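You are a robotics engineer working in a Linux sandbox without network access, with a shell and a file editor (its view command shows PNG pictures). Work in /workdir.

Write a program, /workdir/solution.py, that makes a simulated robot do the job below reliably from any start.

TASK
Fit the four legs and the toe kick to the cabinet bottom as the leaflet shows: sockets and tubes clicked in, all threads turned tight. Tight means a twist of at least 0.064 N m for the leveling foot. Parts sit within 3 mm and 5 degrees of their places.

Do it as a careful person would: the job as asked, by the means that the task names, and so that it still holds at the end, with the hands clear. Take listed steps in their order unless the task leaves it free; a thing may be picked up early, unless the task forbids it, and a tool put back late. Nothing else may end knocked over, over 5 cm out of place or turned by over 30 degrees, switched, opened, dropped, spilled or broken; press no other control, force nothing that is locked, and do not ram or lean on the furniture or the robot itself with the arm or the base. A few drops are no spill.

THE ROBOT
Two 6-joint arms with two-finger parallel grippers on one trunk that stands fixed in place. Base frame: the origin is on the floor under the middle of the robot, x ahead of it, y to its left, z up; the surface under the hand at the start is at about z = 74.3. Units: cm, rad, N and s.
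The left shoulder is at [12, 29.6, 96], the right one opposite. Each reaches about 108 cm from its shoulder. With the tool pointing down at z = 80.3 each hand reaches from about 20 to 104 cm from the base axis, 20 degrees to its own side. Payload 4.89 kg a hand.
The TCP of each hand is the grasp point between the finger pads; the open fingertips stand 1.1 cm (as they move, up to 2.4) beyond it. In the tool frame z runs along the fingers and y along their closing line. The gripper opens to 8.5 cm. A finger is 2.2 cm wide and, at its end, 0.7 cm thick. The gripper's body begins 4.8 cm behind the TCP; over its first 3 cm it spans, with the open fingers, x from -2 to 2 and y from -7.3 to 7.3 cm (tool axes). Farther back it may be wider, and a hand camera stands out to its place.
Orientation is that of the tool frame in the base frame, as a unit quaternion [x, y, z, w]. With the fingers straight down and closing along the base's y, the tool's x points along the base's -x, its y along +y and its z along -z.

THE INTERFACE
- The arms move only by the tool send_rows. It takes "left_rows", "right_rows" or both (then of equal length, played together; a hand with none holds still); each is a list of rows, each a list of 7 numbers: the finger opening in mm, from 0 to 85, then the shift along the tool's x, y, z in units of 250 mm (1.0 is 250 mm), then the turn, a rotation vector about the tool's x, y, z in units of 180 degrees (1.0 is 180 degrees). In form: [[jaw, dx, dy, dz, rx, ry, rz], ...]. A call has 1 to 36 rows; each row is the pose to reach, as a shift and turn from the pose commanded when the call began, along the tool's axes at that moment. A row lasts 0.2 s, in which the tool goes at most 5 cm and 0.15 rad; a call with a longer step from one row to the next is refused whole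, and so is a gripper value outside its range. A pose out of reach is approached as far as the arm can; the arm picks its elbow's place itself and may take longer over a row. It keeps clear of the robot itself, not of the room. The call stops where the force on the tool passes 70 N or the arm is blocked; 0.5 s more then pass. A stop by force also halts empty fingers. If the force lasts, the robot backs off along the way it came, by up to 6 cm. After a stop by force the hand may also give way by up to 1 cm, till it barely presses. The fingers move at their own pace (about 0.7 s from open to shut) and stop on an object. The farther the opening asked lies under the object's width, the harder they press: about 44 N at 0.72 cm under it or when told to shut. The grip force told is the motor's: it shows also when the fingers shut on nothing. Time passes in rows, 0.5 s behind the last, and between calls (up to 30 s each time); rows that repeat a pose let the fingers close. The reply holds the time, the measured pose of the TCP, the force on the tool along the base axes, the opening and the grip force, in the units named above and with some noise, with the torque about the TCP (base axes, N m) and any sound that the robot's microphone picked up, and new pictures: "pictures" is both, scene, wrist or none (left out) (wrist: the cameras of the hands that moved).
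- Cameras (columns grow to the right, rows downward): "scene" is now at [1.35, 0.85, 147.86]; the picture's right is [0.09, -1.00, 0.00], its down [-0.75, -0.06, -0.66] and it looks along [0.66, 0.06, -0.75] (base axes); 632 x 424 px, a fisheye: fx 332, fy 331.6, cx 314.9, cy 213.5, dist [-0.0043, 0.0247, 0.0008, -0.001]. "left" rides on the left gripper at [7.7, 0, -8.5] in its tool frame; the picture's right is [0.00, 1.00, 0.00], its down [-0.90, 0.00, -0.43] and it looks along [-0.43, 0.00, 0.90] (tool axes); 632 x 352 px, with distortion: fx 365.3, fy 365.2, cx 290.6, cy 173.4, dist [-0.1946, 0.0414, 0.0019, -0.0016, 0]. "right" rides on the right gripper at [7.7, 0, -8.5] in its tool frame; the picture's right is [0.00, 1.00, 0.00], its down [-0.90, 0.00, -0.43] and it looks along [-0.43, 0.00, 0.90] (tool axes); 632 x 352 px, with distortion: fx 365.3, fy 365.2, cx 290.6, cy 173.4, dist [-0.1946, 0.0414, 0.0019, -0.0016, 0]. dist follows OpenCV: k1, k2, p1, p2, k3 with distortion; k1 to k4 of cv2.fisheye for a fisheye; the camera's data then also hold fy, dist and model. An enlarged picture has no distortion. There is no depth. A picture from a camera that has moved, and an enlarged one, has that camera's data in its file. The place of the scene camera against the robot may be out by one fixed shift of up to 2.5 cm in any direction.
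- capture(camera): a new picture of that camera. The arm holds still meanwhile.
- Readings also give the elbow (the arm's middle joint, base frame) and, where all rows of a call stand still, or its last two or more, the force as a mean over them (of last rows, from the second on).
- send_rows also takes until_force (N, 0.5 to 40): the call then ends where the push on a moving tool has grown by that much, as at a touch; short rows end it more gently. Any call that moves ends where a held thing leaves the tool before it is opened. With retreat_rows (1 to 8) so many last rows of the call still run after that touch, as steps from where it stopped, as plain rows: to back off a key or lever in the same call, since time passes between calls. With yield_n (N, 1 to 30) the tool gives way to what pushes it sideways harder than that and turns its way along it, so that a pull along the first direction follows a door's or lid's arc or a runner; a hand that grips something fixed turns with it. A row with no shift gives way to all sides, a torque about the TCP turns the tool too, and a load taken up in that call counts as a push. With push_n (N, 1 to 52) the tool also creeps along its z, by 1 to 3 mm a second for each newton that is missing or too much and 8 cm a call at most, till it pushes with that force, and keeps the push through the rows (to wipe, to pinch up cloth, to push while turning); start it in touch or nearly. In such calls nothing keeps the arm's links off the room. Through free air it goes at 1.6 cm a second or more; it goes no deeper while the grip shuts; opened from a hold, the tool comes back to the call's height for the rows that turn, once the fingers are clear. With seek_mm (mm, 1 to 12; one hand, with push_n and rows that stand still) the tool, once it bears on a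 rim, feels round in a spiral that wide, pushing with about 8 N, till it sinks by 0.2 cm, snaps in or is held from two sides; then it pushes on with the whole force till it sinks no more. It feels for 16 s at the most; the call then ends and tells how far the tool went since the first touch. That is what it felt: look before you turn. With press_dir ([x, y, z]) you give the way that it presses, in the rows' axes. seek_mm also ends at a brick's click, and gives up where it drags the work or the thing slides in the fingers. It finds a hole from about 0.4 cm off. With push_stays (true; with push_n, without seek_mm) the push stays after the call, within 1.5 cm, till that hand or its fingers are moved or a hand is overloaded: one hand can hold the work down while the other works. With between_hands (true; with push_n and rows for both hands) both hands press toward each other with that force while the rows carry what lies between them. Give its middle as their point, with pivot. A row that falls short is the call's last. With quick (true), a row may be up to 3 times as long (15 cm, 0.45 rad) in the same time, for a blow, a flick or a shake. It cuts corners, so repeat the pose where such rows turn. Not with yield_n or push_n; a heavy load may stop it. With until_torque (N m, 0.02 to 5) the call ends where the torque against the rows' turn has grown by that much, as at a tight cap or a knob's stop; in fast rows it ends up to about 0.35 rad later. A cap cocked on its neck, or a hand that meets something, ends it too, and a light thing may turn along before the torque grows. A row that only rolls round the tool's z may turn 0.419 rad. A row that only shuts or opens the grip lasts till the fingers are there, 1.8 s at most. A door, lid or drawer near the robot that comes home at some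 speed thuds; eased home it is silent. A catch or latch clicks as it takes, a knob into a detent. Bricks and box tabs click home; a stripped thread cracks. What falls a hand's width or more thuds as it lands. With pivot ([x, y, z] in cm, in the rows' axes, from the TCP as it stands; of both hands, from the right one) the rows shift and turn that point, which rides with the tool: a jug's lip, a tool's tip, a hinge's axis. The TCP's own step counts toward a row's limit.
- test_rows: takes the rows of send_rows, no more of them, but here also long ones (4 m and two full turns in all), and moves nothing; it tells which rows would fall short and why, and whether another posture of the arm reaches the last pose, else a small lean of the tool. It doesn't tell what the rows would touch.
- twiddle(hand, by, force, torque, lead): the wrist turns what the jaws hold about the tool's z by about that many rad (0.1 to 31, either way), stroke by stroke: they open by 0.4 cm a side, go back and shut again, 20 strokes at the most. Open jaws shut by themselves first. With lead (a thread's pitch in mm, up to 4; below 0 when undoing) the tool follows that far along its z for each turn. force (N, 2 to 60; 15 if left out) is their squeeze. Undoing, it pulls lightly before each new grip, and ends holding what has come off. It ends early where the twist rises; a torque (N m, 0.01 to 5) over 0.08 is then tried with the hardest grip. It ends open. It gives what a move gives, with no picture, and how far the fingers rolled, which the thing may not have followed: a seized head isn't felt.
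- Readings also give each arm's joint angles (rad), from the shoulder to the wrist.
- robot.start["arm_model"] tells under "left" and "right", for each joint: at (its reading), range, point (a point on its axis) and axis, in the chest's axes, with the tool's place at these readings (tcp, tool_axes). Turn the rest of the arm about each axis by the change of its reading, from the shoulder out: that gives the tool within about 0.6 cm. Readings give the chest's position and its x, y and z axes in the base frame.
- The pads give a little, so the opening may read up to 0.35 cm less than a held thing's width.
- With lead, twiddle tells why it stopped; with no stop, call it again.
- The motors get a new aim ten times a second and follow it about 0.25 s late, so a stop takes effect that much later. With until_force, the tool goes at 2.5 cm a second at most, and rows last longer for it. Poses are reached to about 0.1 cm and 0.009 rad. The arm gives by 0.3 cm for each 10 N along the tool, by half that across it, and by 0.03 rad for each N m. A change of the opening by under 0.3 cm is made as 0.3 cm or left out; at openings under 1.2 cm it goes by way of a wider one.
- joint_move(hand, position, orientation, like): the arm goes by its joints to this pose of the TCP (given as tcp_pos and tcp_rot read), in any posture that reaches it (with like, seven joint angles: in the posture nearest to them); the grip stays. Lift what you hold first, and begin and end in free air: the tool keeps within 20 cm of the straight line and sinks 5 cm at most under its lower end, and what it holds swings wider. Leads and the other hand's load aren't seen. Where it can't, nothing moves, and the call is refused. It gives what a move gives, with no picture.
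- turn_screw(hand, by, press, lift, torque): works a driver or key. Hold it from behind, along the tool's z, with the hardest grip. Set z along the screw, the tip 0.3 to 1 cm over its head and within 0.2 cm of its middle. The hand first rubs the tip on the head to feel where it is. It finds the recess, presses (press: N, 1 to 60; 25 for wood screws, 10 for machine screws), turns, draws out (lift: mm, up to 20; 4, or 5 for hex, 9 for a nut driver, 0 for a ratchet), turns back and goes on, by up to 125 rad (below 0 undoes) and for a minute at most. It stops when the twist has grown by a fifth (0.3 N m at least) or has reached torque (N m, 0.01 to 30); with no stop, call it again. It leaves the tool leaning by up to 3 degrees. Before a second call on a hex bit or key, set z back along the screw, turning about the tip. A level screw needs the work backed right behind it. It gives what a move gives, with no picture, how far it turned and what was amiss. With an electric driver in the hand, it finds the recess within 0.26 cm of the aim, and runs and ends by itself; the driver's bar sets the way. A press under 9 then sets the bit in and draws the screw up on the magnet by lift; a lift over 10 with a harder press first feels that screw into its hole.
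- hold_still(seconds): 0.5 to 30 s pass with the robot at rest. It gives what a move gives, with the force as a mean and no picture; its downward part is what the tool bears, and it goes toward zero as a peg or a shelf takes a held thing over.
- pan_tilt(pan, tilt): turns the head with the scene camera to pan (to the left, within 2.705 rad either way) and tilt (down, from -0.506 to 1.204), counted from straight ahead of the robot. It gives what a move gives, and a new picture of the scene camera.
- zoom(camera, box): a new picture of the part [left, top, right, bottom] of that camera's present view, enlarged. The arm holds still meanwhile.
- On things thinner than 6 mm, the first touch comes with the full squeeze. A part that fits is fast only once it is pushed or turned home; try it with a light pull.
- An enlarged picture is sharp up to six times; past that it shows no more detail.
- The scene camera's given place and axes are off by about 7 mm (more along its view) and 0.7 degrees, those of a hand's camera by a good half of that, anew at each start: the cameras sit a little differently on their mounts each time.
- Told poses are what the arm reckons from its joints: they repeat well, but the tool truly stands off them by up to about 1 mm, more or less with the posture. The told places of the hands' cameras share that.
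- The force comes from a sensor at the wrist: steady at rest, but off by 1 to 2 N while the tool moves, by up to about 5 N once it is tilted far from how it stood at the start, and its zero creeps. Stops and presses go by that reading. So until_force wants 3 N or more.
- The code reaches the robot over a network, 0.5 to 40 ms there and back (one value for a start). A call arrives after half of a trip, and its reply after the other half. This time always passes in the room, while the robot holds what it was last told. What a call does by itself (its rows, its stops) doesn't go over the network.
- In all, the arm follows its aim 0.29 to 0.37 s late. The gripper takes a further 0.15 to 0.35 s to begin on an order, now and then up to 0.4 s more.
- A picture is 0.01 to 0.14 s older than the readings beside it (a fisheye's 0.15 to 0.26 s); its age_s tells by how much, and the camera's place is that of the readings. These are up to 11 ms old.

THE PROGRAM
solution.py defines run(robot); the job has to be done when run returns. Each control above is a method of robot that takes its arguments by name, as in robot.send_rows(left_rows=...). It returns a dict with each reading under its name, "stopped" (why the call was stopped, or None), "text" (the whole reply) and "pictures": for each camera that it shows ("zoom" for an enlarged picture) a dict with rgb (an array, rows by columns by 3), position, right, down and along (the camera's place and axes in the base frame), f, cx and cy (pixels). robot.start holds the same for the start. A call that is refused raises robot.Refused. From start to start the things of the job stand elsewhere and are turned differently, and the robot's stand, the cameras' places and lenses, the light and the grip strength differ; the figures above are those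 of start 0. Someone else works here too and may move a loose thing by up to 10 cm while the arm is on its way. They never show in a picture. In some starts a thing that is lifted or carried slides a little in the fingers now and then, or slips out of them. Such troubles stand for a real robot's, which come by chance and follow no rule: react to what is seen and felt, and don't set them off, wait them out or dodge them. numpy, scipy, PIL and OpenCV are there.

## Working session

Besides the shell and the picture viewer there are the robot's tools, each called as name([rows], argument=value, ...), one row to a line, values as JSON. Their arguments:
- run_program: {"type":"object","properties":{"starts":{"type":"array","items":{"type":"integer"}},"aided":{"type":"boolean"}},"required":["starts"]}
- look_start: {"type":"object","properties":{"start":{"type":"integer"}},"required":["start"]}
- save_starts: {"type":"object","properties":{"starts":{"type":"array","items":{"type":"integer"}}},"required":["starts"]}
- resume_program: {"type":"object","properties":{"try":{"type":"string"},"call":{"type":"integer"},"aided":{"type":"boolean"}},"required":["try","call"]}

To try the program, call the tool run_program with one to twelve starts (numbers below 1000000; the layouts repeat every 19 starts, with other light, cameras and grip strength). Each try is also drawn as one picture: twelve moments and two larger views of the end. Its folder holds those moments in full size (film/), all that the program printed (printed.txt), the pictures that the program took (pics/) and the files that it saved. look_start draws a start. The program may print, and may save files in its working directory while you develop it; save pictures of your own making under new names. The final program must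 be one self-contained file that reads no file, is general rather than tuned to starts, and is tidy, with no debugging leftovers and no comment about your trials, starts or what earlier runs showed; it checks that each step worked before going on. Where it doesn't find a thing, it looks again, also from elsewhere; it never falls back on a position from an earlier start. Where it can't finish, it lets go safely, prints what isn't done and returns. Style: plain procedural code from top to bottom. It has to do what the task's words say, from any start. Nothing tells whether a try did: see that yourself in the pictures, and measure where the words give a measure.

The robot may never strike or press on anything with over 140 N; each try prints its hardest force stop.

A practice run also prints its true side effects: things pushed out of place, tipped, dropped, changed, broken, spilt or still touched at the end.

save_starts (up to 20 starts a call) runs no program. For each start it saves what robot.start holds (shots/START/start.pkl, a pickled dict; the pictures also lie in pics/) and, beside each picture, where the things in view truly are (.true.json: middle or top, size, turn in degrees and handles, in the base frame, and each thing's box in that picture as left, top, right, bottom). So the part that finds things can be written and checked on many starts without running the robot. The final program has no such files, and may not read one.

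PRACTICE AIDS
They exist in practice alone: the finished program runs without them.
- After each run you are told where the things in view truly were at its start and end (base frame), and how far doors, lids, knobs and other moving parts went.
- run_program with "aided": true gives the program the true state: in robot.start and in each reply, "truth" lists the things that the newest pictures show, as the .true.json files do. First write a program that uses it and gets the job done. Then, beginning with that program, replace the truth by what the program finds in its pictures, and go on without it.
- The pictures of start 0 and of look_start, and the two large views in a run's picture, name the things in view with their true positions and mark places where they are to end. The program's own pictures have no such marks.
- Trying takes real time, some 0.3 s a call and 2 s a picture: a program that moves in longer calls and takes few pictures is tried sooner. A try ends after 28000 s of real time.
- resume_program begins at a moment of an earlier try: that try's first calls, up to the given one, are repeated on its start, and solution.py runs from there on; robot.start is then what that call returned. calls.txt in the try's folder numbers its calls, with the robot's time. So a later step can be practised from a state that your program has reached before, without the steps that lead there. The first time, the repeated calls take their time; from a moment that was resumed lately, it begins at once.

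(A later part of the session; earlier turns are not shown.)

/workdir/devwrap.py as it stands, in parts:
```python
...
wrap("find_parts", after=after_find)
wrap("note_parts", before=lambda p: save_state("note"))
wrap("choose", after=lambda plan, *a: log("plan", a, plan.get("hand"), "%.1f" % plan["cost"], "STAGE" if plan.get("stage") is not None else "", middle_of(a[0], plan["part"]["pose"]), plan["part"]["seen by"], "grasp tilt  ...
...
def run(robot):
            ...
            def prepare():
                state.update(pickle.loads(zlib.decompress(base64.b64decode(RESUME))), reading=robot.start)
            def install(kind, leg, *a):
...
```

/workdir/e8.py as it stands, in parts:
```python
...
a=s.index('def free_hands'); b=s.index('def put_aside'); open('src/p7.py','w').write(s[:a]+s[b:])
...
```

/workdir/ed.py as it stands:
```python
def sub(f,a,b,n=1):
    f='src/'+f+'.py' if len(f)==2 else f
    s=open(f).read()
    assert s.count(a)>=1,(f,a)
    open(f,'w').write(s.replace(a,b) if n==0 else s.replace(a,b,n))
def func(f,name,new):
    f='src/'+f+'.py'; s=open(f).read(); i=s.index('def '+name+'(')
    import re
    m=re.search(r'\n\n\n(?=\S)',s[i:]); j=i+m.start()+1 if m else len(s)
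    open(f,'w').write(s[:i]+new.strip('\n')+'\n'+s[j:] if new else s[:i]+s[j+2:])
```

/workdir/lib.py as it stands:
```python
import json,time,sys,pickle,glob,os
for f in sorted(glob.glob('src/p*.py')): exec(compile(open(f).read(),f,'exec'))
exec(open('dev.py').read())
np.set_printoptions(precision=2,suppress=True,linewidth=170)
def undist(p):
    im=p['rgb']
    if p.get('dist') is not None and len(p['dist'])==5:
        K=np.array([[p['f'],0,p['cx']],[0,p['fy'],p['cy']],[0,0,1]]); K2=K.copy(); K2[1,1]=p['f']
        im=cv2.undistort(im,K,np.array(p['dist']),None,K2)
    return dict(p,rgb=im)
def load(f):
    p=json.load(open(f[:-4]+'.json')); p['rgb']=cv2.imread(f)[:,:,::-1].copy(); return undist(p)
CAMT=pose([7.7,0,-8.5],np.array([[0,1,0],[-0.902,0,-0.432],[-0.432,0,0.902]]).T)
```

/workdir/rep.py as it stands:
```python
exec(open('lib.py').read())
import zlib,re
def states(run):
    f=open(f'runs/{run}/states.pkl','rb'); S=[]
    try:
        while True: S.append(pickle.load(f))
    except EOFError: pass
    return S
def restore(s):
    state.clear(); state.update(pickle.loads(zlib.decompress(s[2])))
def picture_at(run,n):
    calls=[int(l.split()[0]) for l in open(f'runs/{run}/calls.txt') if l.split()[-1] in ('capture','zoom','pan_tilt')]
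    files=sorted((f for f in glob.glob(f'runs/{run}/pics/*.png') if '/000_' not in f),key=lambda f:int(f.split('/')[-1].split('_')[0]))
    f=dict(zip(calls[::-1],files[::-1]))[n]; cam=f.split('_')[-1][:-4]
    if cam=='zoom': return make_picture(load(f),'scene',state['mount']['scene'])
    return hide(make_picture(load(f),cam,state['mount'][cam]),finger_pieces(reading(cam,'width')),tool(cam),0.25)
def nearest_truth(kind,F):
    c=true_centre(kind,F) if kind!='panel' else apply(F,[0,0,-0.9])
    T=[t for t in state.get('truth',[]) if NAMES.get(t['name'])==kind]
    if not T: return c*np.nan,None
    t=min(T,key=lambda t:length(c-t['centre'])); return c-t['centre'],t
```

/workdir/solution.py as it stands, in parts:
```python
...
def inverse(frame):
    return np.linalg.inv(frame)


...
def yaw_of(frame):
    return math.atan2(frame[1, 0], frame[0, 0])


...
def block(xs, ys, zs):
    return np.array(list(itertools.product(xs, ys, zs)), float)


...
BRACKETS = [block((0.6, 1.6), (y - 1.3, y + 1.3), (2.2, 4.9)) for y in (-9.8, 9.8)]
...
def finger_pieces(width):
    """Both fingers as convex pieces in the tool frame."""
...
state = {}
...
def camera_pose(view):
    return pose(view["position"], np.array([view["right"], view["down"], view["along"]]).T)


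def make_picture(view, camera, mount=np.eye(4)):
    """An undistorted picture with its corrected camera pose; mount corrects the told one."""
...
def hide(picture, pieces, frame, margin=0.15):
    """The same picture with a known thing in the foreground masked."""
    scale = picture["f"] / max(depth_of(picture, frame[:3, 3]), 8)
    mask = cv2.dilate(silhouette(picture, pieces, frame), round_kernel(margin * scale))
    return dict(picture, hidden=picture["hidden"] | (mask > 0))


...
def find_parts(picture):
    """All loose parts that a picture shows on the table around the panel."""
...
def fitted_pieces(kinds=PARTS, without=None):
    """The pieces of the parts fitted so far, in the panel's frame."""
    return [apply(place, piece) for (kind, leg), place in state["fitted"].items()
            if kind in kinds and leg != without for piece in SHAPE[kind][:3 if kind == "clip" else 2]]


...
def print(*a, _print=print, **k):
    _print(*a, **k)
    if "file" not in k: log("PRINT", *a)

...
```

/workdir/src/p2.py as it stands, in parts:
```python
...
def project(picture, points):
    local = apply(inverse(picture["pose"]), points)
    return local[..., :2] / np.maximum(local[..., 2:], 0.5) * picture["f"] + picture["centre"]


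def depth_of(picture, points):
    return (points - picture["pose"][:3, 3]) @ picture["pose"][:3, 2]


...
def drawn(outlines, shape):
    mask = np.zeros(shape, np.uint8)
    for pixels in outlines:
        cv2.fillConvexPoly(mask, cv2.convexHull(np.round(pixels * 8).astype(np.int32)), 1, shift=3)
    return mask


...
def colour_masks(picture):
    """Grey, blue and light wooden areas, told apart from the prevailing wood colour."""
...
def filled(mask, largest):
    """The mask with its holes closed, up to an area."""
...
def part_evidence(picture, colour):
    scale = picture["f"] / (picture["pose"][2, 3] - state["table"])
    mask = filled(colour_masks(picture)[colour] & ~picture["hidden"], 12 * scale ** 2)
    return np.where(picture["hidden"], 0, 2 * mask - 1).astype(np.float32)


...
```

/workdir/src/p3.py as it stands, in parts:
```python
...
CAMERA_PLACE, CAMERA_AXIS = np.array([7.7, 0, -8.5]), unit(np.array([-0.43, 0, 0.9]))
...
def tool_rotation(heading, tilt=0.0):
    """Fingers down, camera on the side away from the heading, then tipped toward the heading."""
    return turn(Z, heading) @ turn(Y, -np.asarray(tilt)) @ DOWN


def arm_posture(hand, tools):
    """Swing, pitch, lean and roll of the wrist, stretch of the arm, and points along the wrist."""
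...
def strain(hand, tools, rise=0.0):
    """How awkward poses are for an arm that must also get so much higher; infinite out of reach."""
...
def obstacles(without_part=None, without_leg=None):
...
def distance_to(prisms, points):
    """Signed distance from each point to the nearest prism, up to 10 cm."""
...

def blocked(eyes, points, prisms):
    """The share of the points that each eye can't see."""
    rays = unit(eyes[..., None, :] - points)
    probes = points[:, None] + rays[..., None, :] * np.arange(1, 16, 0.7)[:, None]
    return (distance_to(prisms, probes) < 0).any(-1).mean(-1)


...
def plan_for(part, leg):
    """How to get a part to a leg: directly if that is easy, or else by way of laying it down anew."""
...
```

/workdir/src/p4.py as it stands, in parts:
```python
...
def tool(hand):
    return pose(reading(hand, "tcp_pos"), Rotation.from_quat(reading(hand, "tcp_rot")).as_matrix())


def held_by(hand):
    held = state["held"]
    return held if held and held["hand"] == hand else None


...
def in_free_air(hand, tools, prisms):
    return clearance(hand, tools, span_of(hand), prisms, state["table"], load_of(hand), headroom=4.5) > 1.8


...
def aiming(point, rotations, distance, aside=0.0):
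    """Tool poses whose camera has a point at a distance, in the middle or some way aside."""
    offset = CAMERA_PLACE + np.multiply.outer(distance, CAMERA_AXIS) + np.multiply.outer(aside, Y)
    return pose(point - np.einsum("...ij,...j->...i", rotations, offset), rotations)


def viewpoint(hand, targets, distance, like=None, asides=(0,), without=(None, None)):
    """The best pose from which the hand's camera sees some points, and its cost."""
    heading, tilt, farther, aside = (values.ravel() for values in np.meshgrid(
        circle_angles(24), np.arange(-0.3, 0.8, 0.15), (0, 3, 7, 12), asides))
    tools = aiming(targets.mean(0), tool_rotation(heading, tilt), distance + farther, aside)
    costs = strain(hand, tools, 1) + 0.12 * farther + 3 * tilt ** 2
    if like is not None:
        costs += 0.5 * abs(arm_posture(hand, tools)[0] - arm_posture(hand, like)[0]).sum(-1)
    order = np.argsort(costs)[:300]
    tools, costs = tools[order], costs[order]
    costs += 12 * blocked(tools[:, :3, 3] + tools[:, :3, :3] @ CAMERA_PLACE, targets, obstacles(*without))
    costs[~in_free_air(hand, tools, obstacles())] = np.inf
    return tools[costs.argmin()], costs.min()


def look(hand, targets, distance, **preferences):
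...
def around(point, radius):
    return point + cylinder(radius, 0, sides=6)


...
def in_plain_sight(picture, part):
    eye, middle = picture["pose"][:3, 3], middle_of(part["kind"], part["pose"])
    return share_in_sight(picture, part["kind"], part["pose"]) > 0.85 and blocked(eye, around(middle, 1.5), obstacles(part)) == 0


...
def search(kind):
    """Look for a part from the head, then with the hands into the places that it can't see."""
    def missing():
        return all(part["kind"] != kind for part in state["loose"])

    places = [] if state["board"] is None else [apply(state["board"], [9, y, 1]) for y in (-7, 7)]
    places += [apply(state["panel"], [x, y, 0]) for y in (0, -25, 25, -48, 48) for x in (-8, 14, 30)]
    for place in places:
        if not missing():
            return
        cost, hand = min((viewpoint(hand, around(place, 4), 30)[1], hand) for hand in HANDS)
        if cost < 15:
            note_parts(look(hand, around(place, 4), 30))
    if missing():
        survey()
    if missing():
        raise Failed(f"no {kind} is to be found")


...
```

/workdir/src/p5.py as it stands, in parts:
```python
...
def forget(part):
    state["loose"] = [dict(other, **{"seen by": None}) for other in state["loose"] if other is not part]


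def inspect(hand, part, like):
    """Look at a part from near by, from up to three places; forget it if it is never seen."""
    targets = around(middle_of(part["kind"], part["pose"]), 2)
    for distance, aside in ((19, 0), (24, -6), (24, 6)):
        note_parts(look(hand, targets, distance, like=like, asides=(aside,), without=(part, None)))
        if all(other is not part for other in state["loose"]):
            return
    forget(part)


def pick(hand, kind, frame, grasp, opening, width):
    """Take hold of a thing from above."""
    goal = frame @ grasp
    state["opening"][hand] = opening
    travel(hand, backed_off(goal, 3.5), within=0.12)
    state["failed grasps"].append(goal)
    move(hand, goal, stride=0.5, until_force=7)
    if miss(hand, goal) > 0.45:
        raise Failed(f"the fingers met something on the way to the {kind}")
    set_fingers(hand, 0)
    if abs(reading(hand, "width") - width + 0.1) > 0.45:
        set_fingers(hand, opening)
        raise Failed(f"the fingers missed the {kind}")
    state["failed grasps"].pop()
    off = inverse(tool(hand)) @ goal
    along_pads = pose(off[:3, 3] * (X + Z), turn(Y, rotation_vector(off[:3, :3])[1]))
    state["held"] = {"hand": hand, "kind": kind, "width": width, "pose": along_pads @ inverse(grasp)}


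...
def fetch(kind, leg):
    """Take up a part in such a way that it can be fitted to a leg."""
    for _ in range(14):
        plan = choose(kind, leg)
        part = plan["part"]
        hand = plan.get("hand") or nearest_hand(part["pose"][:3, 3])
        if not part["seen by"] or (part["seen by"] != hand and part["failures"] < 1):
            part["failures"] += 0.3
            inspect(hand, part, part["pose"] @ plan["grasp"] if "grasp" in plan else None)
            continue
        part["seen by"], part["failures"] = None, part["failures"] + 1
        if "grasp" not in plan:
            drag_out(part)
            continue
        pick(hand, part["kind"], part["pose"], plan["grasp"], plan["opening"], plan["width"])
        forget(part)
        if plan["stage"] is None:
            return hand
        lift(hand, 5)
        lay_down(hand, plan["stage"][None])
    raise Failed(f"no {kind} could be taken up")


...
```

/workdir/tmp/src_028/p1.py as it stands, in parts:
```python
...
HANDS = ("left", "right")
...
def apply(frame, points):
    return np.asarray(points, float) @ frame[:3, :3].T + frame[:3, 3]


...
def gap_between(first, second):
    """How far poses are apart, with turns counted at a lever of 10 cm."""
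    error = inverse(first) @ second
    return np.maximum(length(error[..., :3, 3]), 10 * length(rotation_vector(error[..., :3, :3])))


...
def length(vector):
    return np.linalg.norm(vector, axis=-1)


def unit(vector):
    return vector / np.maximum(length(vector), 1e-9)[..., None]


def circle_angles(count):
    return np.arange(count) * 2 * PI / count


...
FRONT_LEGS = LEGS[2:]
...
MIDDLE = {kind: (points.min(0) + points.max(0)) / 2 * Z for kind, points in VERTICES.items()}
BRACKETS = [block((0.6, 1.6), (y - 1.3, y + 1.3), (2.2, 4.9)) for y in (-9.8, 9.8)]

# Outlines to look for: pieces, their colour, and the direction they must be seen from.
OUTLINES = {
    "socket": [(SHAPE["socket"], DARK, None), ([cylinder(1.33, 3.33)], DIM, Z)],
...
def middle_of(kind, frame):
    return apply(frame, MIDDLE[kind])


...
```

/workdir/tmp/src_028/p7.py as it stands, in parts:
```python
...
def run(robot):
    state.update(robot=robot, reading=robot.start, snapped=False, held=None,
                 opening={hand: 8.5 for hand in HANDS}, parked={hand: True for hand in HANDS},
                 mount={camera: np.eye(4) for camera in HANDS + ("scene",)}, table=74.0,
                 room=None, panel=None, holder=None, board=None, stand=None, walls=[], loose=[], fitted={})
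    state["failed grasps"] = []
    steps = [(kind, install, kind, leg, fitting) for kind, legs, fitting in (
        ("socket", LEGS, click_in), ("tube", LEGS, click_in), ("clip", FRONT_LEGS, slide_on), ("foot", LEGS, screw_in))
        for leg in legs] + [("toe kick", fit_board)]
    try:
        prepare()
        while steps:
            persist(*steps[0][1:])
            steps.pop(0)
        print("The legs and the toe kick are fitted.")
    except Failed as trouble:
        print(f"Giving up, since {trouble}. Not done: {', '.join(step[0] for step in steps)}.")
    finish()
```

```bash
cd /workdir && sed -n '/install clip/,/install foot/p' runs/031_start67/dev.txt | cut -c1-230; sed -n '/install clip/,/install foot/p' runs/025_start48/dev.txt | cut -c1-230
```

```text
[212 t447] ======== install clip (-5.2, -9.8) cpu 19
[212 t447] plan ('clip', (-5.2, -9.8)) right 0.7  [ 77.91 -48.21  75.06] None grasp tilt 0.00
[215 t455]   saw right clip 0.83 s1.00 [ 78.75 -48.19  75.06] err[-0.05  0.01 -0.14] tilt0/0 yaw-180.0/89.0
[215 t455]   saw right foot 1.11 s0.86 [ 72.71 -56.22  75.63] err[ 0.01 -0.02 -0.07] tilt0/0 yaw1.9/54.0
[215 t455] plan ('clip', (-5.2, -9.8)) right 0.7  [ 77.95 -48.19  75.06] right grasp tilt 0.00
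[217 t460]     send_rows r {'until_force': 7} [ 77.99 -48.21  76.5 ] F [0.9, -0.2, -0.4] T [0.03, 0.12, 0.01] w 5.92 []
[218 t462] picked [ 78.   -48.22  76.51] w 4.28
[221 t469] held clip share 1.00 moved [-0.06 -0.05  0.08] [-0.  0.  0.] [ 70.89 -11.4   94.35] err[ 0.09 -0.1  -0.05] tilt0/0 yaw0.3/-90.0
[221 t469] panel share 0.81 moved [ 0.03  0.07 -0.01] -0.0009 [81.64 -4.08 75.11] err[ 0.14  0.02 -0.09] tilt0/0 yaw0.1/-90.0
[224 t475]     send_rows r {'until_force': 7} [ 76.47 -13.81  87.91] F [0.6, 0.2, 0.1] T [-0.01, 0.08, 0.01] w 4.28 ["stopped in row 10 (right hand): the force on the tool changed by as much as was asked; the commanded pose now li
[225 t481]     send_rows r {'push_n': 10, 'seek_mm': 4, 'press_dir': ''} [ 76.36 -13.86  81.37] F [0.2, -0.4, 1.3] T [-0.01, 0.05, 0.03] w 4.24 ['the right tool went since the first touch: [-0.1, -0.05, -6.48]', 'stopped in row 3 
[225 t481] entered: off goal [-0.15 -0.01  0.24]
[225 t481] let go at [-5.33 -9.83  2.84]
[227 t483] ======== install clip (-5.2, 9.8) cpu 19
[229 t487]   saw right foot 1.09 s1.00 [103.6  -28.4   75.63] err[-0.    0.   -0.07] tilt0/0 yaw-0.4/159.0
[231 t491]   saw right foot 1.06 s0.98 [ 85.19 -25.09  75.63] err[-0.01  0.01 -0.07] tilt0/0 yaw3.2/19.0
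[231 t491]   saw right foot 1.12 s1.00 [103.6  -28.4   75.63] err[-0.   -0.   -0.07] tilt0/0 yaw1.9/159.0
[233 t496]   saw right foot 1.08 s0.86 [ 85.19 -25.09  75.63] err[-0.01  0.01 -0.07] tilt0/0 yaw-4.2/19.0
[239 t505]   saw right foot 1.10 s1.00 [ 69.78 -42.81  75.63] err[-0.02 -0.01 -0.07] tilt0/0 yaw-2.5/88.0
[239 t505]   saw right foot 1.10 s1.00 [ 85.18 -25.1   75.63] err[-0.02 -0.   -0.07] tilt0/0 yaw-1.2/19.0
[241 t510]   saw right clip 0.64 s1.00 [ 96.76 -36.85  75.05] err[ 0.06  0.05 -0.15] tilt0/0 yaw98.4/6.0
[241 t510]   saw right foot 1.07 s1.00 [ 85.21 -25.09  75.63] err[ 0.01  0.01 -0.07] tilt0/0 yaw-1.6/19.0
[241 t510]   saw right foot 1.07 s1.00 [103.61 -28.41  75.63] err[ 0.01 -0.01 -0.07] tilt0/0 yaw2.2/159.0
[241 t510] plan ('clip', (-5.2, 9.8)) right 7.6 STAGE [ 96.65 -36.06  75.05] right grasp tilt 0.15
[243 t519]     send_rows r {'until_force': 7} [ 96.66 -34.3   76.83] F [0.6, 0.2, 0.2] T [-0.03, 0.08, 0.01] w 2.44 []
[244 t521] picked [ 96.66 -34.3   76.83] w 0.72
[246 t522] held clip share 0.56 moved [-0.07 -0.12  0.11] [ 0.   0.  -3.2] [ 96.84 -36.9   80.11] err[0.04 0.1  0.01] tilt0/1 yaw95.4/8.0
[249 t532]     send_rows r {'until_force': 3.5} [82.9  -2.47 78.97] F [0.6, -0.1, 0.2] T [0.03, 0.04, 0.03] w 0.72 ["stopped in row 9 (right hand): the force on the tool changed by as much as was asked; the commanded pose now lies
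[249 t532] let go at [ 2.14 -0.01  0.16]
[251 t534] plan ('clip', (-5.2, 9.8)) right 0.8  [83.77 -4.08 77.32] None grasp tilt 0.00
[253 t539]   saw right clip 0.69 s1.00 [84.03 -4.82 77.15] err[ 0.03  0.08 -0.15] tilt0/0 yaw118.5/27.0
[253 t539] plan ('clip', (-5.2, 9.8)) right 0.7  [83.65 -4.12 77.15] right grasp tilt 0.00
[255 t544]     send_rows r {'until_force': 7} [83.64 -4.17 78.51] F [0.2, 0.1, 0.1] T [-0.01, 0.02, 0.02] w 5.88 []
[256 t546] picked [83.65 -4.17 78.52] w 4.28
[259 t552] held clip share 0.95 moved [-0.11  0.02  0.15] [-0.  -0.  -2.5] [71.85  2.13 94.61] err[-0.05  0.03  0.01] tilt1/0 yaw-2.3/-92.0
[259 t552] panel share 0.75 moved [-0.01 -0.02  0.  ] 0.0024 [81.62 -4.1  75.11] err[ 0.12  0.   -0.09] tilt0/0 yaw0.3/-90.0
[261 t557]     send_rows r {'until_force': 7} [76.44  5.69 87.96] F [1.2, -0.1, 0.7] T [0.01, 0.12, 0.03] w 4.28 ["stopped in row 9 (right hand): the force on the tool changed by as much as was asked; the commanded pose now lies o
[262 t564]     send_rows r {'push_n': 10, 'seek_mm': 4, 'press_dir': ''} [76.23  5.74 81.13] F [0.7, -0.4, 1.7] T [-0.03, 0.09, 0.04] w 4.28 ['the right tool went since the first touch: [-0.22, 0.02, -6.83]', 'stopped in row 3 (ri
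[262 t564] entered: off goal [-0.21  0.05  0.15]
[262 t564] let go at [-5.43  9.81  2.75]
[264 t566] ======== install foot (9.2, -9.8) cpu 24
[239 t499] ======== install clip (-5.2, -9.8) cpu 34
[239 t499] plan ('clip', (-5.2, -9.8)) right 0.7  [ 77.99 -48.13  75.16] None grasp tilt 0.00
[244 t512]   saw right clip 0.86 s1.00 [ 78.8  -48.04  75.16] err[-0.    0.16 -0.04] tilt0/0 yaw179.3/89.0
[244 t512]   saw right foot 1.11 s0.90 [ 72.79 -56.    75.73] err[0.09 0.2  0.03] tilt0/0 yaw-3.5/54.0
[244 t512] plan ('clip', (-5.2, -9.8)) right 0.7  [ 78.   -48.03  75.16] right grasp tilt 0.00
[246 t517]     send_rows r {'until_force': 7} [ 77.95 -47.98  76.57] F [-1.0, -0.2, 0.6] T [0.05, -0.14, 0.0] w 5.92 []
[247 t519] picked [ 77.95 -47.98  76.59] w 4.29
[250 t527] held clip share 1.00 moved [-0.08  0.02  0.03] [ 0.   0.  -0.8] [ 70.09 -17.25  94.55] err[-0.01  0.15  0.05] tilt0/0 yaw13.9/-76.0
[250 t527] panel share 0.75 moved [-0.06  0.2  -0.01] -0.0021 [79.55 -7.67 75.23] err[0.05 0.23 0.03] tilt0/0 yaw8.1/-82.0
[255 t535]     send_rows r {'until_force': 7} [ 75.83 -18.16  88.  ] F [-1.5, 0.2, 0.6] T [0.0, -0.07, -0.01] w 4.29 ["stopped in row 10 (right hand): the force on the tool changed by as much as was asked; the commanded pose now l
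[256 t540]     send_rows r {'push_n': 10, 'seek_mm': 4, 'press_dir': ''} [ 75.77 -18.17  81.36] F [-0.9, -0.3, 1.1] T [0.08, -0.14, 0.01] w 4.29 ['the right tool went since the first touch: [-0.09, -0.01, -6.62]', 'stopped in row 
[256 t540] entered: off goal [-0.1  -0.05  0.08]
[256 t540] let go at [ -3.86 -10.5    2.68]
[258 t543] ======== install clip (-5.2, 9.8) cpu 35
[260 t547]   saw right foot 1.11 s1.00 [103.65 -28.19  75.73] err[0.05 0.21 0.03] tilt0/0 yaw0.2/159.0
[262 t551]   saw right foot 1.05 s1.00 [ 85.18 -24.89  75.73] err[-0.02  0.21  0.03] tilt0/0 yaw2.1/19.0
[262 t551]   saw right foot 1.12 s1.00 [103.56 -28.18  75.73] err[-0.04  0.22  0.03] tilt0/0 yaw-2.4/159.0
[270 t565]   saw right foot 1.10 s1.00 [ 69.82 -42.62  75.73] err[0.02 0.18 0.03] tilt0/0 yaw-4.4/88.0
[270 t565]   saw right foot 1.10 s0.93 [ 85.22 -24.93  75.74] err[0.02 0.17 0.04] tilt0/0 yaw-1.1/19.0
[272 t569]   saw right clip 0.70 s1.00 [ 96.7  -36.66  75.16] err[ 0.    0.24 -0.04] tilt0/0 yaw97.5/6.0
[272 t569]   saw right foot 1.07 s1.00 [ 85.19 -24.93  75.73] err[-0.01  0.17  0.03] tilt0/0 yaw-1.7/19.0
[272 t569]   saw right foot 1.10 s1.00 [103.56 -28.21  75.73] err[-0.04  0.19  0.03] tilt0/0 yaw1.5/159.0
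[272 t569] plan ('clip', (-5.2, 9.8)) right 7.5 STAGE [ 96.6  -35.87  75.16] right grasp tilt 0.15
[274 t578]     send_rows r {'until_force': 7} [ 96.61 -34.05  76.96] F [-0.4, -0.1, -0.2] T [0.03, -0.05, 0.0] w 2.4 []
[275 t579] picked [ 96.61 -34.06  76.96] w 0.7
[277 t581] held clip share 0.63 moved [0.   0.02 0.12] [-0.  0. -2.] [ 96.68 -36.6   80.26] err[-0.02  0.3   0.06] tilt0/1 yaw95.2/6.0
[280 t588]     send_rows r {'until_force': 3.5} [80.85 -5.78 79.05] F [-0.8, 0.1, 1.0] T [0.01, -0.08, -0.01] w 0.7 ["stopped in row 10 (right hand): the force on the tool changed by as much as was asked; the commanded pose now li
[280 t588] let go at [2.02 0.28 0.1 ]
[282 t591] plan ('clip', (-5.2, 9.8)) right 0.6  [81.57 -7.4  77.38] None grasp tilt 0.00
[284 t596]   saw right clip 0.72 s1.00 [81.9  -8.18 77.26] err[-0.1   0.22 -0.04] tilt0/0 yaw118.3/28.0
[284 t596] plan ('clip', (-5.2, 9.8)) right 0.6  [81.52 -7.48 77.26] right grasp tilt 0.00
[286 t601]     send_rows r {'until_force': 7} [81.55 -7.44 78.67] F [-0.6, -0.1, 0.2] T [0.01, -0.09, -0.01] w 5.92 []
[287 t603] picked [81.55 -7.45 78.69] w 4.32
[290 t608] held clip share 0.95 moved [-0.08  0.01  0.05] [-0.  -0.  -0.8] [68.41 -2.49 94.6 ] err[0.01 0.11 0.1 ] tilt0/0 yaw-0.7/-90.0
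[290 t608] panel share 0.72 moved [ 0.   -0.07 -0.  ] 0.0005 [79.55 -7.75 75.22] err[0.05 0.15 0.02] tilt0/0 yaw8.2/-82.0
[295 t618]     send_rows r {'until_force': 7} [73.12  1.21 86.38] F [-3.7, 0.2, 1.3] T [-0.02, -0.03, -0.01] w 4.32 []
[296 t619]     send_rows r {'until_force': 7} [73.12  1.21 86.38] F [-3.7, 0.1, 1.4] T [0.01, -0.05, -0.02] w 4.32 []
[296 t619] entered: off goal [0.   0.01 5.13]
[297 t621]     send_rows r {'until_force': 6} [73.08  1.22 85.44] F [-2.6, 0.3, 0.2] T [-0.06, -0.16, 0.0] w 4.32 ["stopped in row 5 (right hand): the force on the tool changed by as much as was asked; the commanded pose now lies 
[298 t625]     send_rows r {'push_n': 10, 'seek_mm': 3, 'press_dir': ''} [72.97  1.17 81.32] F [0.4, 0.8, 0.6] T [-0.04, -0.05, -0.01] w 4.32 ['the right tool went since the first touch: [-0.11, -0.04, -4.12]', 'stopped in row 3 (
[298 t625] let go at [-6.69  8.93  2.67]
[300 t628] ======== install foot (9.2, -9.8) cpu 40
```

```bash
cd /workdir && rm -rf tmp/src_032 && cp -r src tmp/src_032 && cp runs/032_start107/solution.py tmp/final_032.py && cat > t36.py <<'E'
exec(open('rep.py').read())
S=states('033_start107')
s=[s for s in S if s[1]=='note' and s[0]==224][0]; restore(s)
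print('board',state['board'][:3,3])
UP=[block((-0.6,0.6),(-14,14),(3.5,10))]
for n in (259,261,263,265,270,327):
    p=load(f'runs/032_start107/pics/{n}_right.png')
    T=camera_pose(p)@inverse(CAMT)
    pic=hide(make_picture(p,'right',state['mount']['right']),finger_pieces(8.5),T,0.25)
    pic=hide(pic,fitted_pieces(),state['panel'],0.3)
    for name,extra in (('old',[]),('new',UP)):
        q=hide(pic,BRACKETS+extra,state['board'],0.3)
        print(n,name,[(f['kind'],round(f['score'],2),round(f['sight'],2),f['pose'][:3,3].round(2).tolist(),round(math.degrees(yaw_of(f['pose'])))) for f in find_parts(q) if f['kind']=='clip'])
E
python3 t36.py
```

```text
board [ 90.68 -31.38  74.53]
259 old [('clip', np.float64(0.6), np.float64(0.61), [98.04, -22.55, 74.03], -63)]
259 new [('clip', np.float64(0.66), np.float64(0.61), [98.02, -22.56, 74.03], -63)]
261 old []
261 new []
263 old [('clip', np.float64(0.61), np.float64(0.62), [98.05, -22.55, 74.03], -63)]
263 new [('clip', np.float64(0.71), np.float64(0.6), [98.04, -22.55, 74.03], -63)]
265 old []
265 new []
270 old []
270 new []
327 old []
327 new []
```

```bash
cd /workdir && cat > e10.py <<'E'
from ed import *
func('p2','filled','''def filled(mask, largest, hidden=False):
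    """The mask with its holes closed, up to an area; a hole's rim may be partly hidden."""
    result = mask.astype(np.uint8)
    for contour in cv2.findContours((mask | hidden).astype(np.uint8), cv2.RETR_LIST, cv2.CHAIN_APPROX_NONE)[0]:
        if cv2.contourArea(contour) < largest and mask[contour[:, 0, 1], contour[:, 0, 0]].mean() > 0.55:
            cv2.drawContours(result, [contour], 0, 1, -1)
    return result > 0
''')
sub('p2','''~picture["hidden"], 12 * scale ** 2)''','''~picture["hidden"], 12 * scale ** 2, picture["hidden"])''')
E
python3 e10.py && python3 t36.py; cat ed.py; ls t2[0-9].py t3*.py; head -30 t22.py t21.py t30.py t31.py t33.py t34.py t35.py | cut -c1-160
```

```text
board [ 90.68 -31.38  74.53]
259 old [('clip', np.float64(0.64), np.float64(0.61), [98.05, -22.55, 74.03], -63)]
259 new [('clip', np.float64(0.7), np.float64(0.61), [98.02, -22.56, 74.03], -63)]
261 old []
261 new []
263 old [('clip', np.float64(0.66), np.float64(0.62), [98.06, -22.55, 74.03], -63)]
263 new [('clip', np.float64(0.75), np.float64(0.6), [98.04, -22.55, 74.03], -63)]
265 old []
265 new []
270 old []
270 new []
327 old []
327 new []
def sub(f,a,b,n=1):
    f='src/'+f+'.py' if len(f)==2 else f
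    s=open(f).read()
    assert s.count(a)>=1,(f,a)
    open(f,'w').write(s.replace(a,b) if n==0 else s.replace(a,b,n))
def func(f,name,new):
    f='src/'+f+'.py'; s=open(f).read(); i=s.index('def '+name+'(')
    import re
    m=re.search(r'\n\n\n(?=\S)',s[i:]); j=i+m.start()+1 if m else len(s)
    open(f,'w').write(s[:i]+new.strip('\n')+'\n'+s[j:] if new else s[:i]+s[j+2:])
t20.py
t21.py
t22.py
t23.py
t24.py
t25.py
t26.py
t27.py
t28.py
t29.py
t3.py
t30.py
t31.py
t32.py
t33.py
t34.py
t35.py
t36.py
==> t22.py <==
exec(open('rep.py').read())
ims=[]
for run in ('016_start4','016_start3','016_start7','016_start10','016_start12','016_start17','015_start1','015_start9'):
    S=states(run); restore([s for s in S if s[1]=='install'][0]); state['room']=state['panel']
    fs=sorted(glob.glob(f'runs/{run}/pics/*zoom.png'))
    state['walls']=find_walls(make_picture(load(fs[2]),'scene',state['mount']['scene']))
    p=make_picture(load(fs[2]),'scene',state['mount']['scene']); im=gam(p)
    for w in state['walls']: cv2.polylines(im,[cv2.convexHull(project(p,w).astype(np.int32))],True,(0,0,255))
    print(run,[((w[[0,4]]-state['panel'][:3,3])[:,:2].round(1).tolist(),w[:,2].max().round()) for w in state['walls']])
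    ims.append(im[140:360,110:530])
cv2.imwrite('tmp/a.png',np.vstack([np.hstack(ims[i:i+3]) for i in (0,3,5)]))

==> t21.py <==
exec(open('lib.py').read())
out=pickle.load(open('runs/017_start0/grip.pkl','rb'))
# camera offset from the closed fingertips
pic,T,w=out[2]; tip=apply(T,[1.1,0,fingertip(0)]); u=project(pic,tip); d=depth_of(pic,tip)
off=(u-[987-632,514])*d/pic['f']; print(off)
def grid(k,axis,planeoff=0):
    pic,T,w=out[k]; pic=dict(pic,pose=pic['pose']@pose([off[0],off[1],0]))
    s=24; a,z=np.meshgrid(np.arange(-12*s,12*s)/s,np.arange(-20*s,4*s)/s)
    P=np.stack([a,planeoff+0*a,z] if axis=='x' else [planeoff+0*a,a,z],-1)
    im=(255*(sample(pic['rgb'],project(pic,apply(T,P)))[:,:,::-1]/255)**0.6).astype(np.uint8).copy()
    for v in range(-12,12,2): cv2.line(im,((v+12)*s,0),((v+12)*s,24*s),(0,200,200),1); cv2.putText(im,str(v),((v+12)*s+2,12),0,0.4,(0,0,255),1)
    for v in range(-20,4,2): cv2.line(im,(0,(v+20)*s),(24*s,(v+20)*s),(0,200,200),1); cv2.putText(im,str(v),(2,(v+20)*s-2),0,0.4,(0,0,255),1)
    print(k,apply(inverse(T),pic['pose'][:3,3]),w)
    return im
ims=[grid(4,'x'),grid(7,'x'),grid(1,'y'),grid(2,'y')]
cv2.imwrite('tmp/a.png',np.vstack([np.hstack(ims[i:i+2]) for i in range(0,len(ims),2)]))

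==> t30.py <==
exec(open('rep.py').read())
run='028_start54'
S=states(run)
_b=best_part
def best_part(picture,kinds,evidence,pixel):
    r=_b(picture,kinds,evidence,pixel); print('   seed',pixel,kinds,r and (r['kind'],round(r['score'],2))); return r
for n in (168,192):
    restore([s for s in S if s[0]==n and s[1]=='note'][0])
    pic=picture_at(run,n); pic=hide(pic,fitted_pieces(),state['panel'],0.3)
    F=find_parts(pic)
    old=[p for p in state['loose'] if p['kind']=='tube'][0]
    fr,e=fit_part('tube',old['pose'],pic); ev=part_evidence(pic,'grey')
    print(n,'edges',e,'cover',cover(pic,'tube',fr,ev))
    m=colour_masks(pic)
    im=np.dstack([m['grey']*255,(m['light']*120).clip(0,255),drawn([project(pic,w) for w in state['walls']],ev.shape)*255]).astype(np.uint8)
    cv2.imwrite(f'tmp/m{n}.png',np.hstack([im,np.dstack([(ev*120+120).astype(np.uint8)]*3)]))
cv2.imwrite('tmp/a.png',np.vstack([cv2.imread('tmp/m168.png'),cv2.imread('tmp/m192.png')]))

==> t31.py <==
exec(open('rep.py').read())
def both(picture):
    held = state["held"]
    kind, place = held["kind"], tool(held["hand"])
    frame = place @ held["pose"]
    closing, axis = place[:3, 1], frame[:3, 2]
    axes = np.array([closing, unit(np.cross(axis, closing)), axis]).T
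    pivot = apply(place, (fingertip(held["width"]) - 1) * Z)
    def fitted(swing, slide, search, swing_spread=0.1):
        start = shifted(turned(frame, turn(closing, swing), pivot), axes[:, 1:] @ slide)
        result, share = fit(OUTLINES[kind], start, [picture], [0.04, 0.3, 0.3, swing_spread, 0.004, 0.15], pivot, search, axes)
        return share - 0.1 * abs(swing) - 0.04 * length(np.array(slide)), result
    share, best = fitted(0, (0, 0), 0.4)
    if share < 0.75:
        tries = [fitted(swing, slide, 0.6) for swing in (0, -0.25, 0.25, -0.5, 0.5) for slide in ((0, 0), (0, -0.8), (0.8, 0), (-0.8, 0))]
        share, best = max(tries + [(share + 0.05, best)], key=lambda result: result[0])
    s2,b2=fitted(0, (best[:3, 3] - frame[:3, 3]) @ axes[:, 1:], 0.3, 0.005)
    s3,b3=fitted(0, (0,0), 0.4, 0.005)
    return '%s swing %.1f share %.2f e%s | straight %.2f e%s | %.2f e%s'%(kind,57.3*length(best[:3,2]-axis),share,nearest_truth(kind,best)[0],s2,nearest_truth(k
for run,n in (('019_start4',80),('020_start5',57),('021_start1',313),('021_start16',73),('021_start18',229),('025_start45',156),('025_start48',214),('028_start5
    restore([s for s in states(run) if s[0]==n and s[1]=='held'][0])
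    print(run,n,both(picture_at(run,n)))
print('synthetic')
rng=np.random.default_rng(0)
for run in ('028_start50','028_start57'):
  for s in [s for s in states(run) if s[1]=='held'][::2]:
    restore(s); pic=picture_at(run,s[0]); h=state['held']
    a=rng.choice([-1,1])*rng.choice([0.1,0.15,0.2])
    h['pose']=turned(h['pose'],turn(Y,a),(fingertip(h["width"]) - 1) * Z)
    print('%.1f'%(a*57.3),both(pic))

==> t33.py <==
exec(open('rep.py').read())
S=states('029_start54')
restore([s for s in S if s[1]=='install'][-1])
part=[p for p in state['loose'] if p['kind']=='tube'][0]
print(middle_of('tube',part['pose']))
src=open('src/p5.py').read(); body=src[src.index('def drag_out'):src.index('    if not np.isfinite(costs.min()):\n        raise Failed(f"the {part')]+'    retur
exec(body)
def report(tag):
    L=drag_out(part); c=L['costs']; i=np.unravel_index(c.argmin(),c.shape)
    print(tag,L['way'],np.isfinite(c).sum(1),c.min(),L['heading'][i[1]],L['tilt'][i[1]],L['roll'][i[1]], np.isfinite(strain('left',L['starts'],3)).sum())
report('as is')
W=list(state['walls'])
for back in (0.35,0.7,1.0,1.5):
    state['walls']=[w+back*X if w[:,2].max()<83 else w for w in W]; report('low block back %.1f'%back)
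for back in (0.35,0.7,1.0,1.5):
    state['walls']=[w+back*X for w in W]; report('all back %.1f'%back)

==> t34.py <==
exec(open('rep.py').read())
def bias(run):
    out=[]
    for s in states(run):
        if s[1]!='note': continue
        restore(s)
        try: pic=picture_at(run,s[0])
        except Exception: continue
        if pic['camera']=='scene' or len(state['walls'])<3: continue
        w=[w for w in state['walls'] if w[:,2].max()<83][0]
        a,b=w[0],w[4]; n=unit(w[2]-w[0])
        if pic['pose'][0,3]>a[0]-1: continue
        t=np.linspace(0.15,0.85,30)[:,None,None]; d=np.arange(-3,4,0.05)
        P=a+(b-a)*t+d[None,:,None]*n
        m=colour_masks(pic); white=(m['grey']&(m['light']>1.1)).astype(np.float32)
        v=sample(np.where(pic['hidden'],np.nan,white),project(pic,P),outside=np.nan)
        ok=np.isfinite(v).all(1)&(v[:,-10:].mean(1)>0.5)&(v[:,:10].mean(1)<0.1)
        if ok.sum()>5: out.append((s[0],round(float(np.median(d[(v[ok]>0.5).argmax(1)])),2),round(float(depth_of(pic,(a+b)/2)))))
        if len(out)>3: break
    print(run,out,flush=True)
for r in sorted(glob.glob('runs/028_*')+glob.glob('runs/025_*')): bias(r[5:])

==> t35.py <==
exec(open('rep.py').read())
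exec(open('tmp/walls_old.py').read())
def d(W): return [(w[[0,4],:2].round(1).ravel().tolist(),round(w[:,2].max())) for w in W if not 86.9<w[:,2].max()<120 or round(w[:,2].max()-state['table'])!=15]
for r in sorted(glob.glob('runs/028_*')+glob.glob('runs/025_*')+glob.glob('runs/02[01]_*')):
    run=r[5:]; S=states(run); restore(S[0]); state['panel']=state['room']
    n=[int(l.split()[0]) for l in open(f'runs/{run}/calls.txt') if l.split()[-1]=='zoom'][2]
    pic=picture_at(run,n)
    A,B=old(pic),find_walls(pic)
    if len(A)!=len(B): print(run,'COUNT',d(A),d(B)); continue
    print(run,int(run.split('start')[1])%19,len(A),[((b-a)[[0,4],0].round(1).tolist(),(b-a)[[0,4],1].round(1).tolist(),round((b-a)[1,2],1)) for a,b in list(zip(
```

```bash
cd /workdir && cat > t37.py <<'E'
exec(open('rep.py').read())
S=states('033_start107')
s=[s for s in S if s[1]=='note' and s[0]==224][0]; restore(s)
UP=[block((-0.6,0.6),(-14,14),(3.5,10))]
ims=[]
for n in (261,):
    p=load(f'runs/032_start107/pics/{n}_right.png')
    T=camera_pose(p)@inverse(CAMT)
    pic=hide(make_picture(p,'right',state['mount']['right']),finger_pieces(8.5),T,0.25)
    pic=hide(pic,fitted_pieces(),state['panel'],0.3)
    q=hide(pic,BRACKETS+UP,state['board'],0.3)
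    ev=part_evidence(q,'blue'); m=colour_masks(q)
    im=gam(q); im[q['hidden']]//=2
    ims+=[np.hstack([im,np.dstack([(ev*120+120).astype(np.uint8)]*3)])]
    wall=drawn([project(q,w) for w in state['walls']],ev.shape)
    ims+=[np.hstack([np.dstack([m['blue']*255,m['grey']*255,wall*255]).astype(np.uint8)]*2)]
cv2.imwrite('tmp/a.png',np.vstack(ims))
E
python3 t37.py
```

```text
(no output)
```

View /workdir/tmp/a.png

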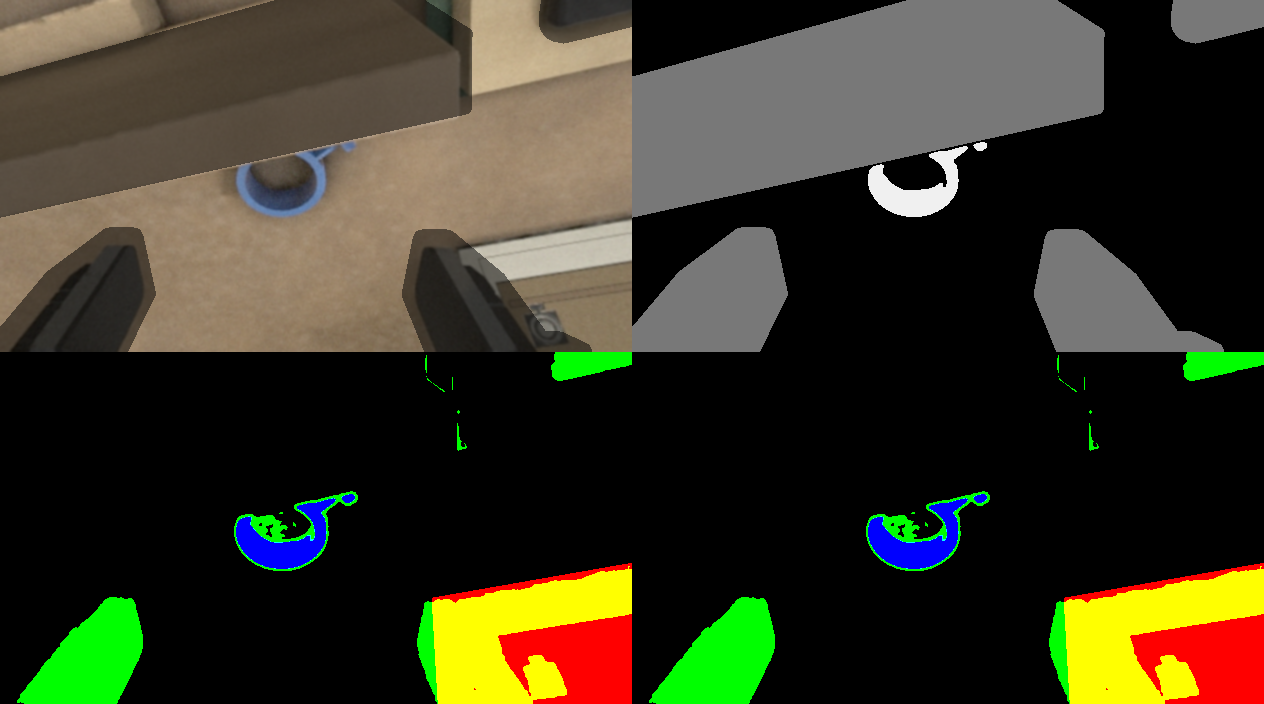

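```bash
cd /workdir && cat > e11.py <<'E'
from ed import *
func('p3','blocked','''def blocked(eyes, points, prisms):
    """The share of the points that each eye can't see with some room to spare."""
    rays, ways = unit(eyes[..., None, :] - points), np.arange(1, 16, 0.7)
    return (distance_to(prisms, points[:, None] + rays[..., None, :] * ways[:, None]) < 0.07 * ways).any(-1).mean(-1)
''')
func('p4','viewpoint','''def viewpoint(hand, targets, distance, like=None, asides=(0,), without=(None, None)):
    """The best pose from which the hand's camera sees some points, and its cost; it favours one not tried yet."""
    heading, tilt, farther, aside = (values.ravel() for values in np.meshgrid(
        circle_angles(24), np.arange(-0.3 if held_by(hand) else -0.9, 0.8, 0.15), (0, 3, 7, 12), asides))
    tools = aiming(targets.mean(0), tool_rotation(heading, tilt), distance + farther, aside)
    costs = strain(hand, tools, 1) + 0.12 * farther + 3 * tilt ** 2
    costs += 1.5 * sum(gap_between(tools, tried) < 6 for looker, tried in state["looks"] if looker == hand)
    if like is not None:
        costs += 0.5 * abs(arm_posture(hand, tools)[0] - arm_posture(hand, like)[0]).sum(-1)
    order = np.argsort(costs)[:600]
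    tools, costs = tools[order], costs[order]
    costs += 12 * blocked(tools[:, :3, 3] + tools[:, :3, :3] @ CAMERA_PLACE, targets, obstacles(*without))
    costs[~in_free_air(hand, tools, obstacles())] = np.inf
    return tools[costs.argmin()], costs.min()
''')
func('p4','note_parts','''def well_seen(part):
    """Whether enough of a part was in sight; less will do where earlier looks brought nothing better."""
    return part["sight"] > 0.8 - 0.2 * min(part["failures"], 1)


def note_parts(picture):
    """Bring the list of loose parts up to date with a picture."""
    picture = hide(picture, fitted_pieces(), state["panel"], 0.3)
    if state["board"] is not None:
        picture = hide(hide(picture, BRACKETS, state["board"], 0.3), [UPPER_BOARD], state["board"], 0.8)
    found, kept = find_parts(picture), []
    for old in state["loose"]:
        old["seen by"] = None
        twins = [part for part in found if length(middle_of(part["kind"], part["pose"]) - middle_of(old["kind"], old["pose"])) < 3]
        for twin in twins:
            twin["failures"] = old["failures"]
        if twins and not any(map(well_seen, twins)):
            found = [part for part in found if all(part is not twin for twin in twins)]
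            kept.append(old)
        elif not twins and not in_plain_sight(picture, old):
            kept.append(old)
    for part in found:
        near = depth_of(picture, part["pose"][:3, 3]) < 34
        part["seen by"] = picture["camera"] if near and well_seen(part) else None
    state["loose"] = kept + found


def look_for_parts(hand, targets, distance, **preferences):
    note_parts(look(hand, targets, distance, **preferences))
    state["looks"].append((hand, tool(hand)))
''')
sub('p4','''            note_parts(look(hand, around(place, 4), 30))''','''            look_for_parts(hand, around(place, 4), 30)''')
sub('p1','''for y in (-9.8, 9.8)]

''','''for y in (-9.8, 9.8)]
UPPER_BOARD = block((-0.6, 0.6), (-14, 14), (4.5, 10))

''')
func('p5','inspect','''def inspect(hand, part, like):
    """Look at a part from near by, from up to three places; forget it if it is never seen."""
    targets = around(middle_of(part["kind"], part["pose"]), 2)
    for distance, aside in ((19, 0), (24, -6), (24, 6)):
        part["failures"] += 0.3
        look_for_parts(hand, targets, distance, like=like, asides=(aside,), without=(part, None))
        if all(other is not part for other in state["loose"]):
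            return
    forget(part)
''')
sub('p5','''            part["failures"] += 0.3
            inspect(''','''            inspect(''')
sub('p5','''    state["failed grasps"].pop()
''','''    state["failed grasps"].pop()
    state["looks"] = []
''')
sub('p7','''loose=[], fitted={})''','''loose=[], looks=[], fitted={})''')
E
python3 e11.py && sed -i 's/    state.clear(); state.update(pickle.loads(zlib.decompress(s\[2\])))/&; state.setdefault("looks",[])/' rep.py && sed -i 's/state.update(pickle.loads(zlib.decompress(base64.b64decode(RESUME))), reading=robot.start)/&; state.setdefault("looks", [])/' devwrap.py && cat > t36.py <<'E'
exec(open('rep.py').read())
S=states('033_start107')
s=[s for s in S if s[1]=='note' and s[0]==224][0]; restore(s)
for n in (259,261,263,265,270,327):
    p=load(f'runs/032_start107/pics/{n}_right.png')
    T=camera_pose(p)@inverse(CAMT)
    pic=hide(make_picture(p,'right',state['mount']['right']),finger_pieces(8.5),T,0.25)
    state['loose']=[]; note_parts(pic)
    print(n,[(f['kind'],round(f['score'],2),round(f['sight'],2),f['pose'][:3,3].round(2).tolist(),round(math.degrees(yaw_of(f['pose'])))) for f in state['loose'] if f['kind']=='clip'])
for run,n in (('033_start107',224),('031_start67',241)):
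    restore([s for s in states(run) if s[1]=='note' and s[0]==n][0])
    if run[-2:]=='67': note_parts(picture_at(run,n))
    part=[p for p in state['loose'] if p['kind']=='clip'][0]; plan=plan_for(part,FRONT_LEGS[1]); like=part['pose']@plan['grasp']
    tg=around(middle_of('clip',part['pose']),2)
    for k in range(5):
        t=time.time(); g,c=viewpoint('right',tg,19,like=like,without=(part,None)); state['looks'].append(('right',g))
        eye=apply(g,CAMERA_PLACE); print(eye,g[:3,2],'%.1f'%c,blocked(eye,tg,obstacles(part)),arm_posture('right',g)[0],'%.1fs'%(time.time()-t))
    state['looks']=[]; state['loose']=[p for p in state['loose'] if p is not part]
    for y in (-7,7):
        tg=around(apply(state['board'],[9,y,1]),4)
        for hand in HANDS:
            g,c=viewpoint(hand,tg,30); eye=apply(g,CAMERA_PLACE); print('search',hand,y,eye,g[:3,2],'%.1f'%c,blocked(eye,tg,obstacles()))
E
python3 t36.py
```

```text
259 [('clip', np.float64(0.83), np.float64(0.5), [98.0, -22.56, 74.03], -63)]
261 [('clip', np.float64(0.93), np.float64(0.5), [98.02, -22.55, 74.03], -68)]
263 [('clip', np.float64(0.88), np.float64(0.47), [98.02, -22.56, 74.03], -64)]
265 [('clip', np.float64(0.93), np.float64(0.57), [98.06, -22.55, 74.03], -64)]
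270 [('clip', np.float64(0.93), np.float64(0.54), [98.04, -22.55, 74.03], 57)]
327 [('clip', np.float64(0.94), np.float64(0.51), [98.03, -22.56, 74.03], 58)]Traceback (most recent call last):
  File "/workdir/t36.py", line 13, in <module>
    part=[p for p in state['loose'] if p['kind']=='clip'][0]; plan=plan_for(part,FRONT_LEGS[1]); like=part['pose']@plan['grasp']
         ~~~~~~~~~~~~~~~~~~~~~~~~~~~~~~~~~~~~~~~~~~~~~~~~^^^
IndexError: list index out of range
```

```bash
cd /workdir && sed -i 's/\[UPPER_BOARD\], state\["board"\], 0.8)/[UPPER_BOARD], state["board"], 0.5)/' src/p4.py && sed -i "s/(('033_start107',224),('031_start67',241))/(('033_start107',224),('031_start67',241))/; s/    if run\[-2:\]=='67': note_parts(picture_at(run,n))/    if run[-2:]=='67': pic=picture_at(run,n); state['loose']+=[p for p in find_parts(pic) if p['kind']=='clip']; cv2.imwrite('tmp\/a.png',np.hstack([gam(pic),gam(pic)\/\/(1+hide(hide(pic,BRACKETS,state['board'],0.3),[UPPER_BOARD],state['board'],0.5)['hidden'][...,None])]).astype(np.uint8))/" t36.py && python3 t36.py
```

```text
259 [('clip', np.float64(0.78), np.float64(0.58), [97.98, -22.56, 74.03], -64)]
261 [('clip', np.float64(0.91), np.float64(0.57), [98.02, -22.55, 74.03], 57)]
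263 [('clip', np.float64(0.85), np.float64(0.56), [98.03, -22.56, 74.03], -64)]
265 [('clip', np.float64(0.88), np.float64(0.68), [98.06, -22.55, 74.03], -65)]
270 [('clip', np.float64(0.86), np.float64(0.65), [98.04, -22.54, 74.03], -65)]
327 [('clip', np.float64(0.89), np.float64(0.6), [98.03, -22.56, 74.03], -62)]Traceback (most recent call last):
  File "/workdir/t36.py", line 13, in <module>
    part=[p for p in state['loose'] if p['kind']=='clip'][0]; plan=plan_for(part,FRONT_LEGS[1]); like=part['pose']@plan['grasp']
         ~~~~~~~~~~~~~~~~~~~~~~~~~~~~~~~~~~~~~~~~~~~~~~~~^^^
IndexError: list index out of range
```

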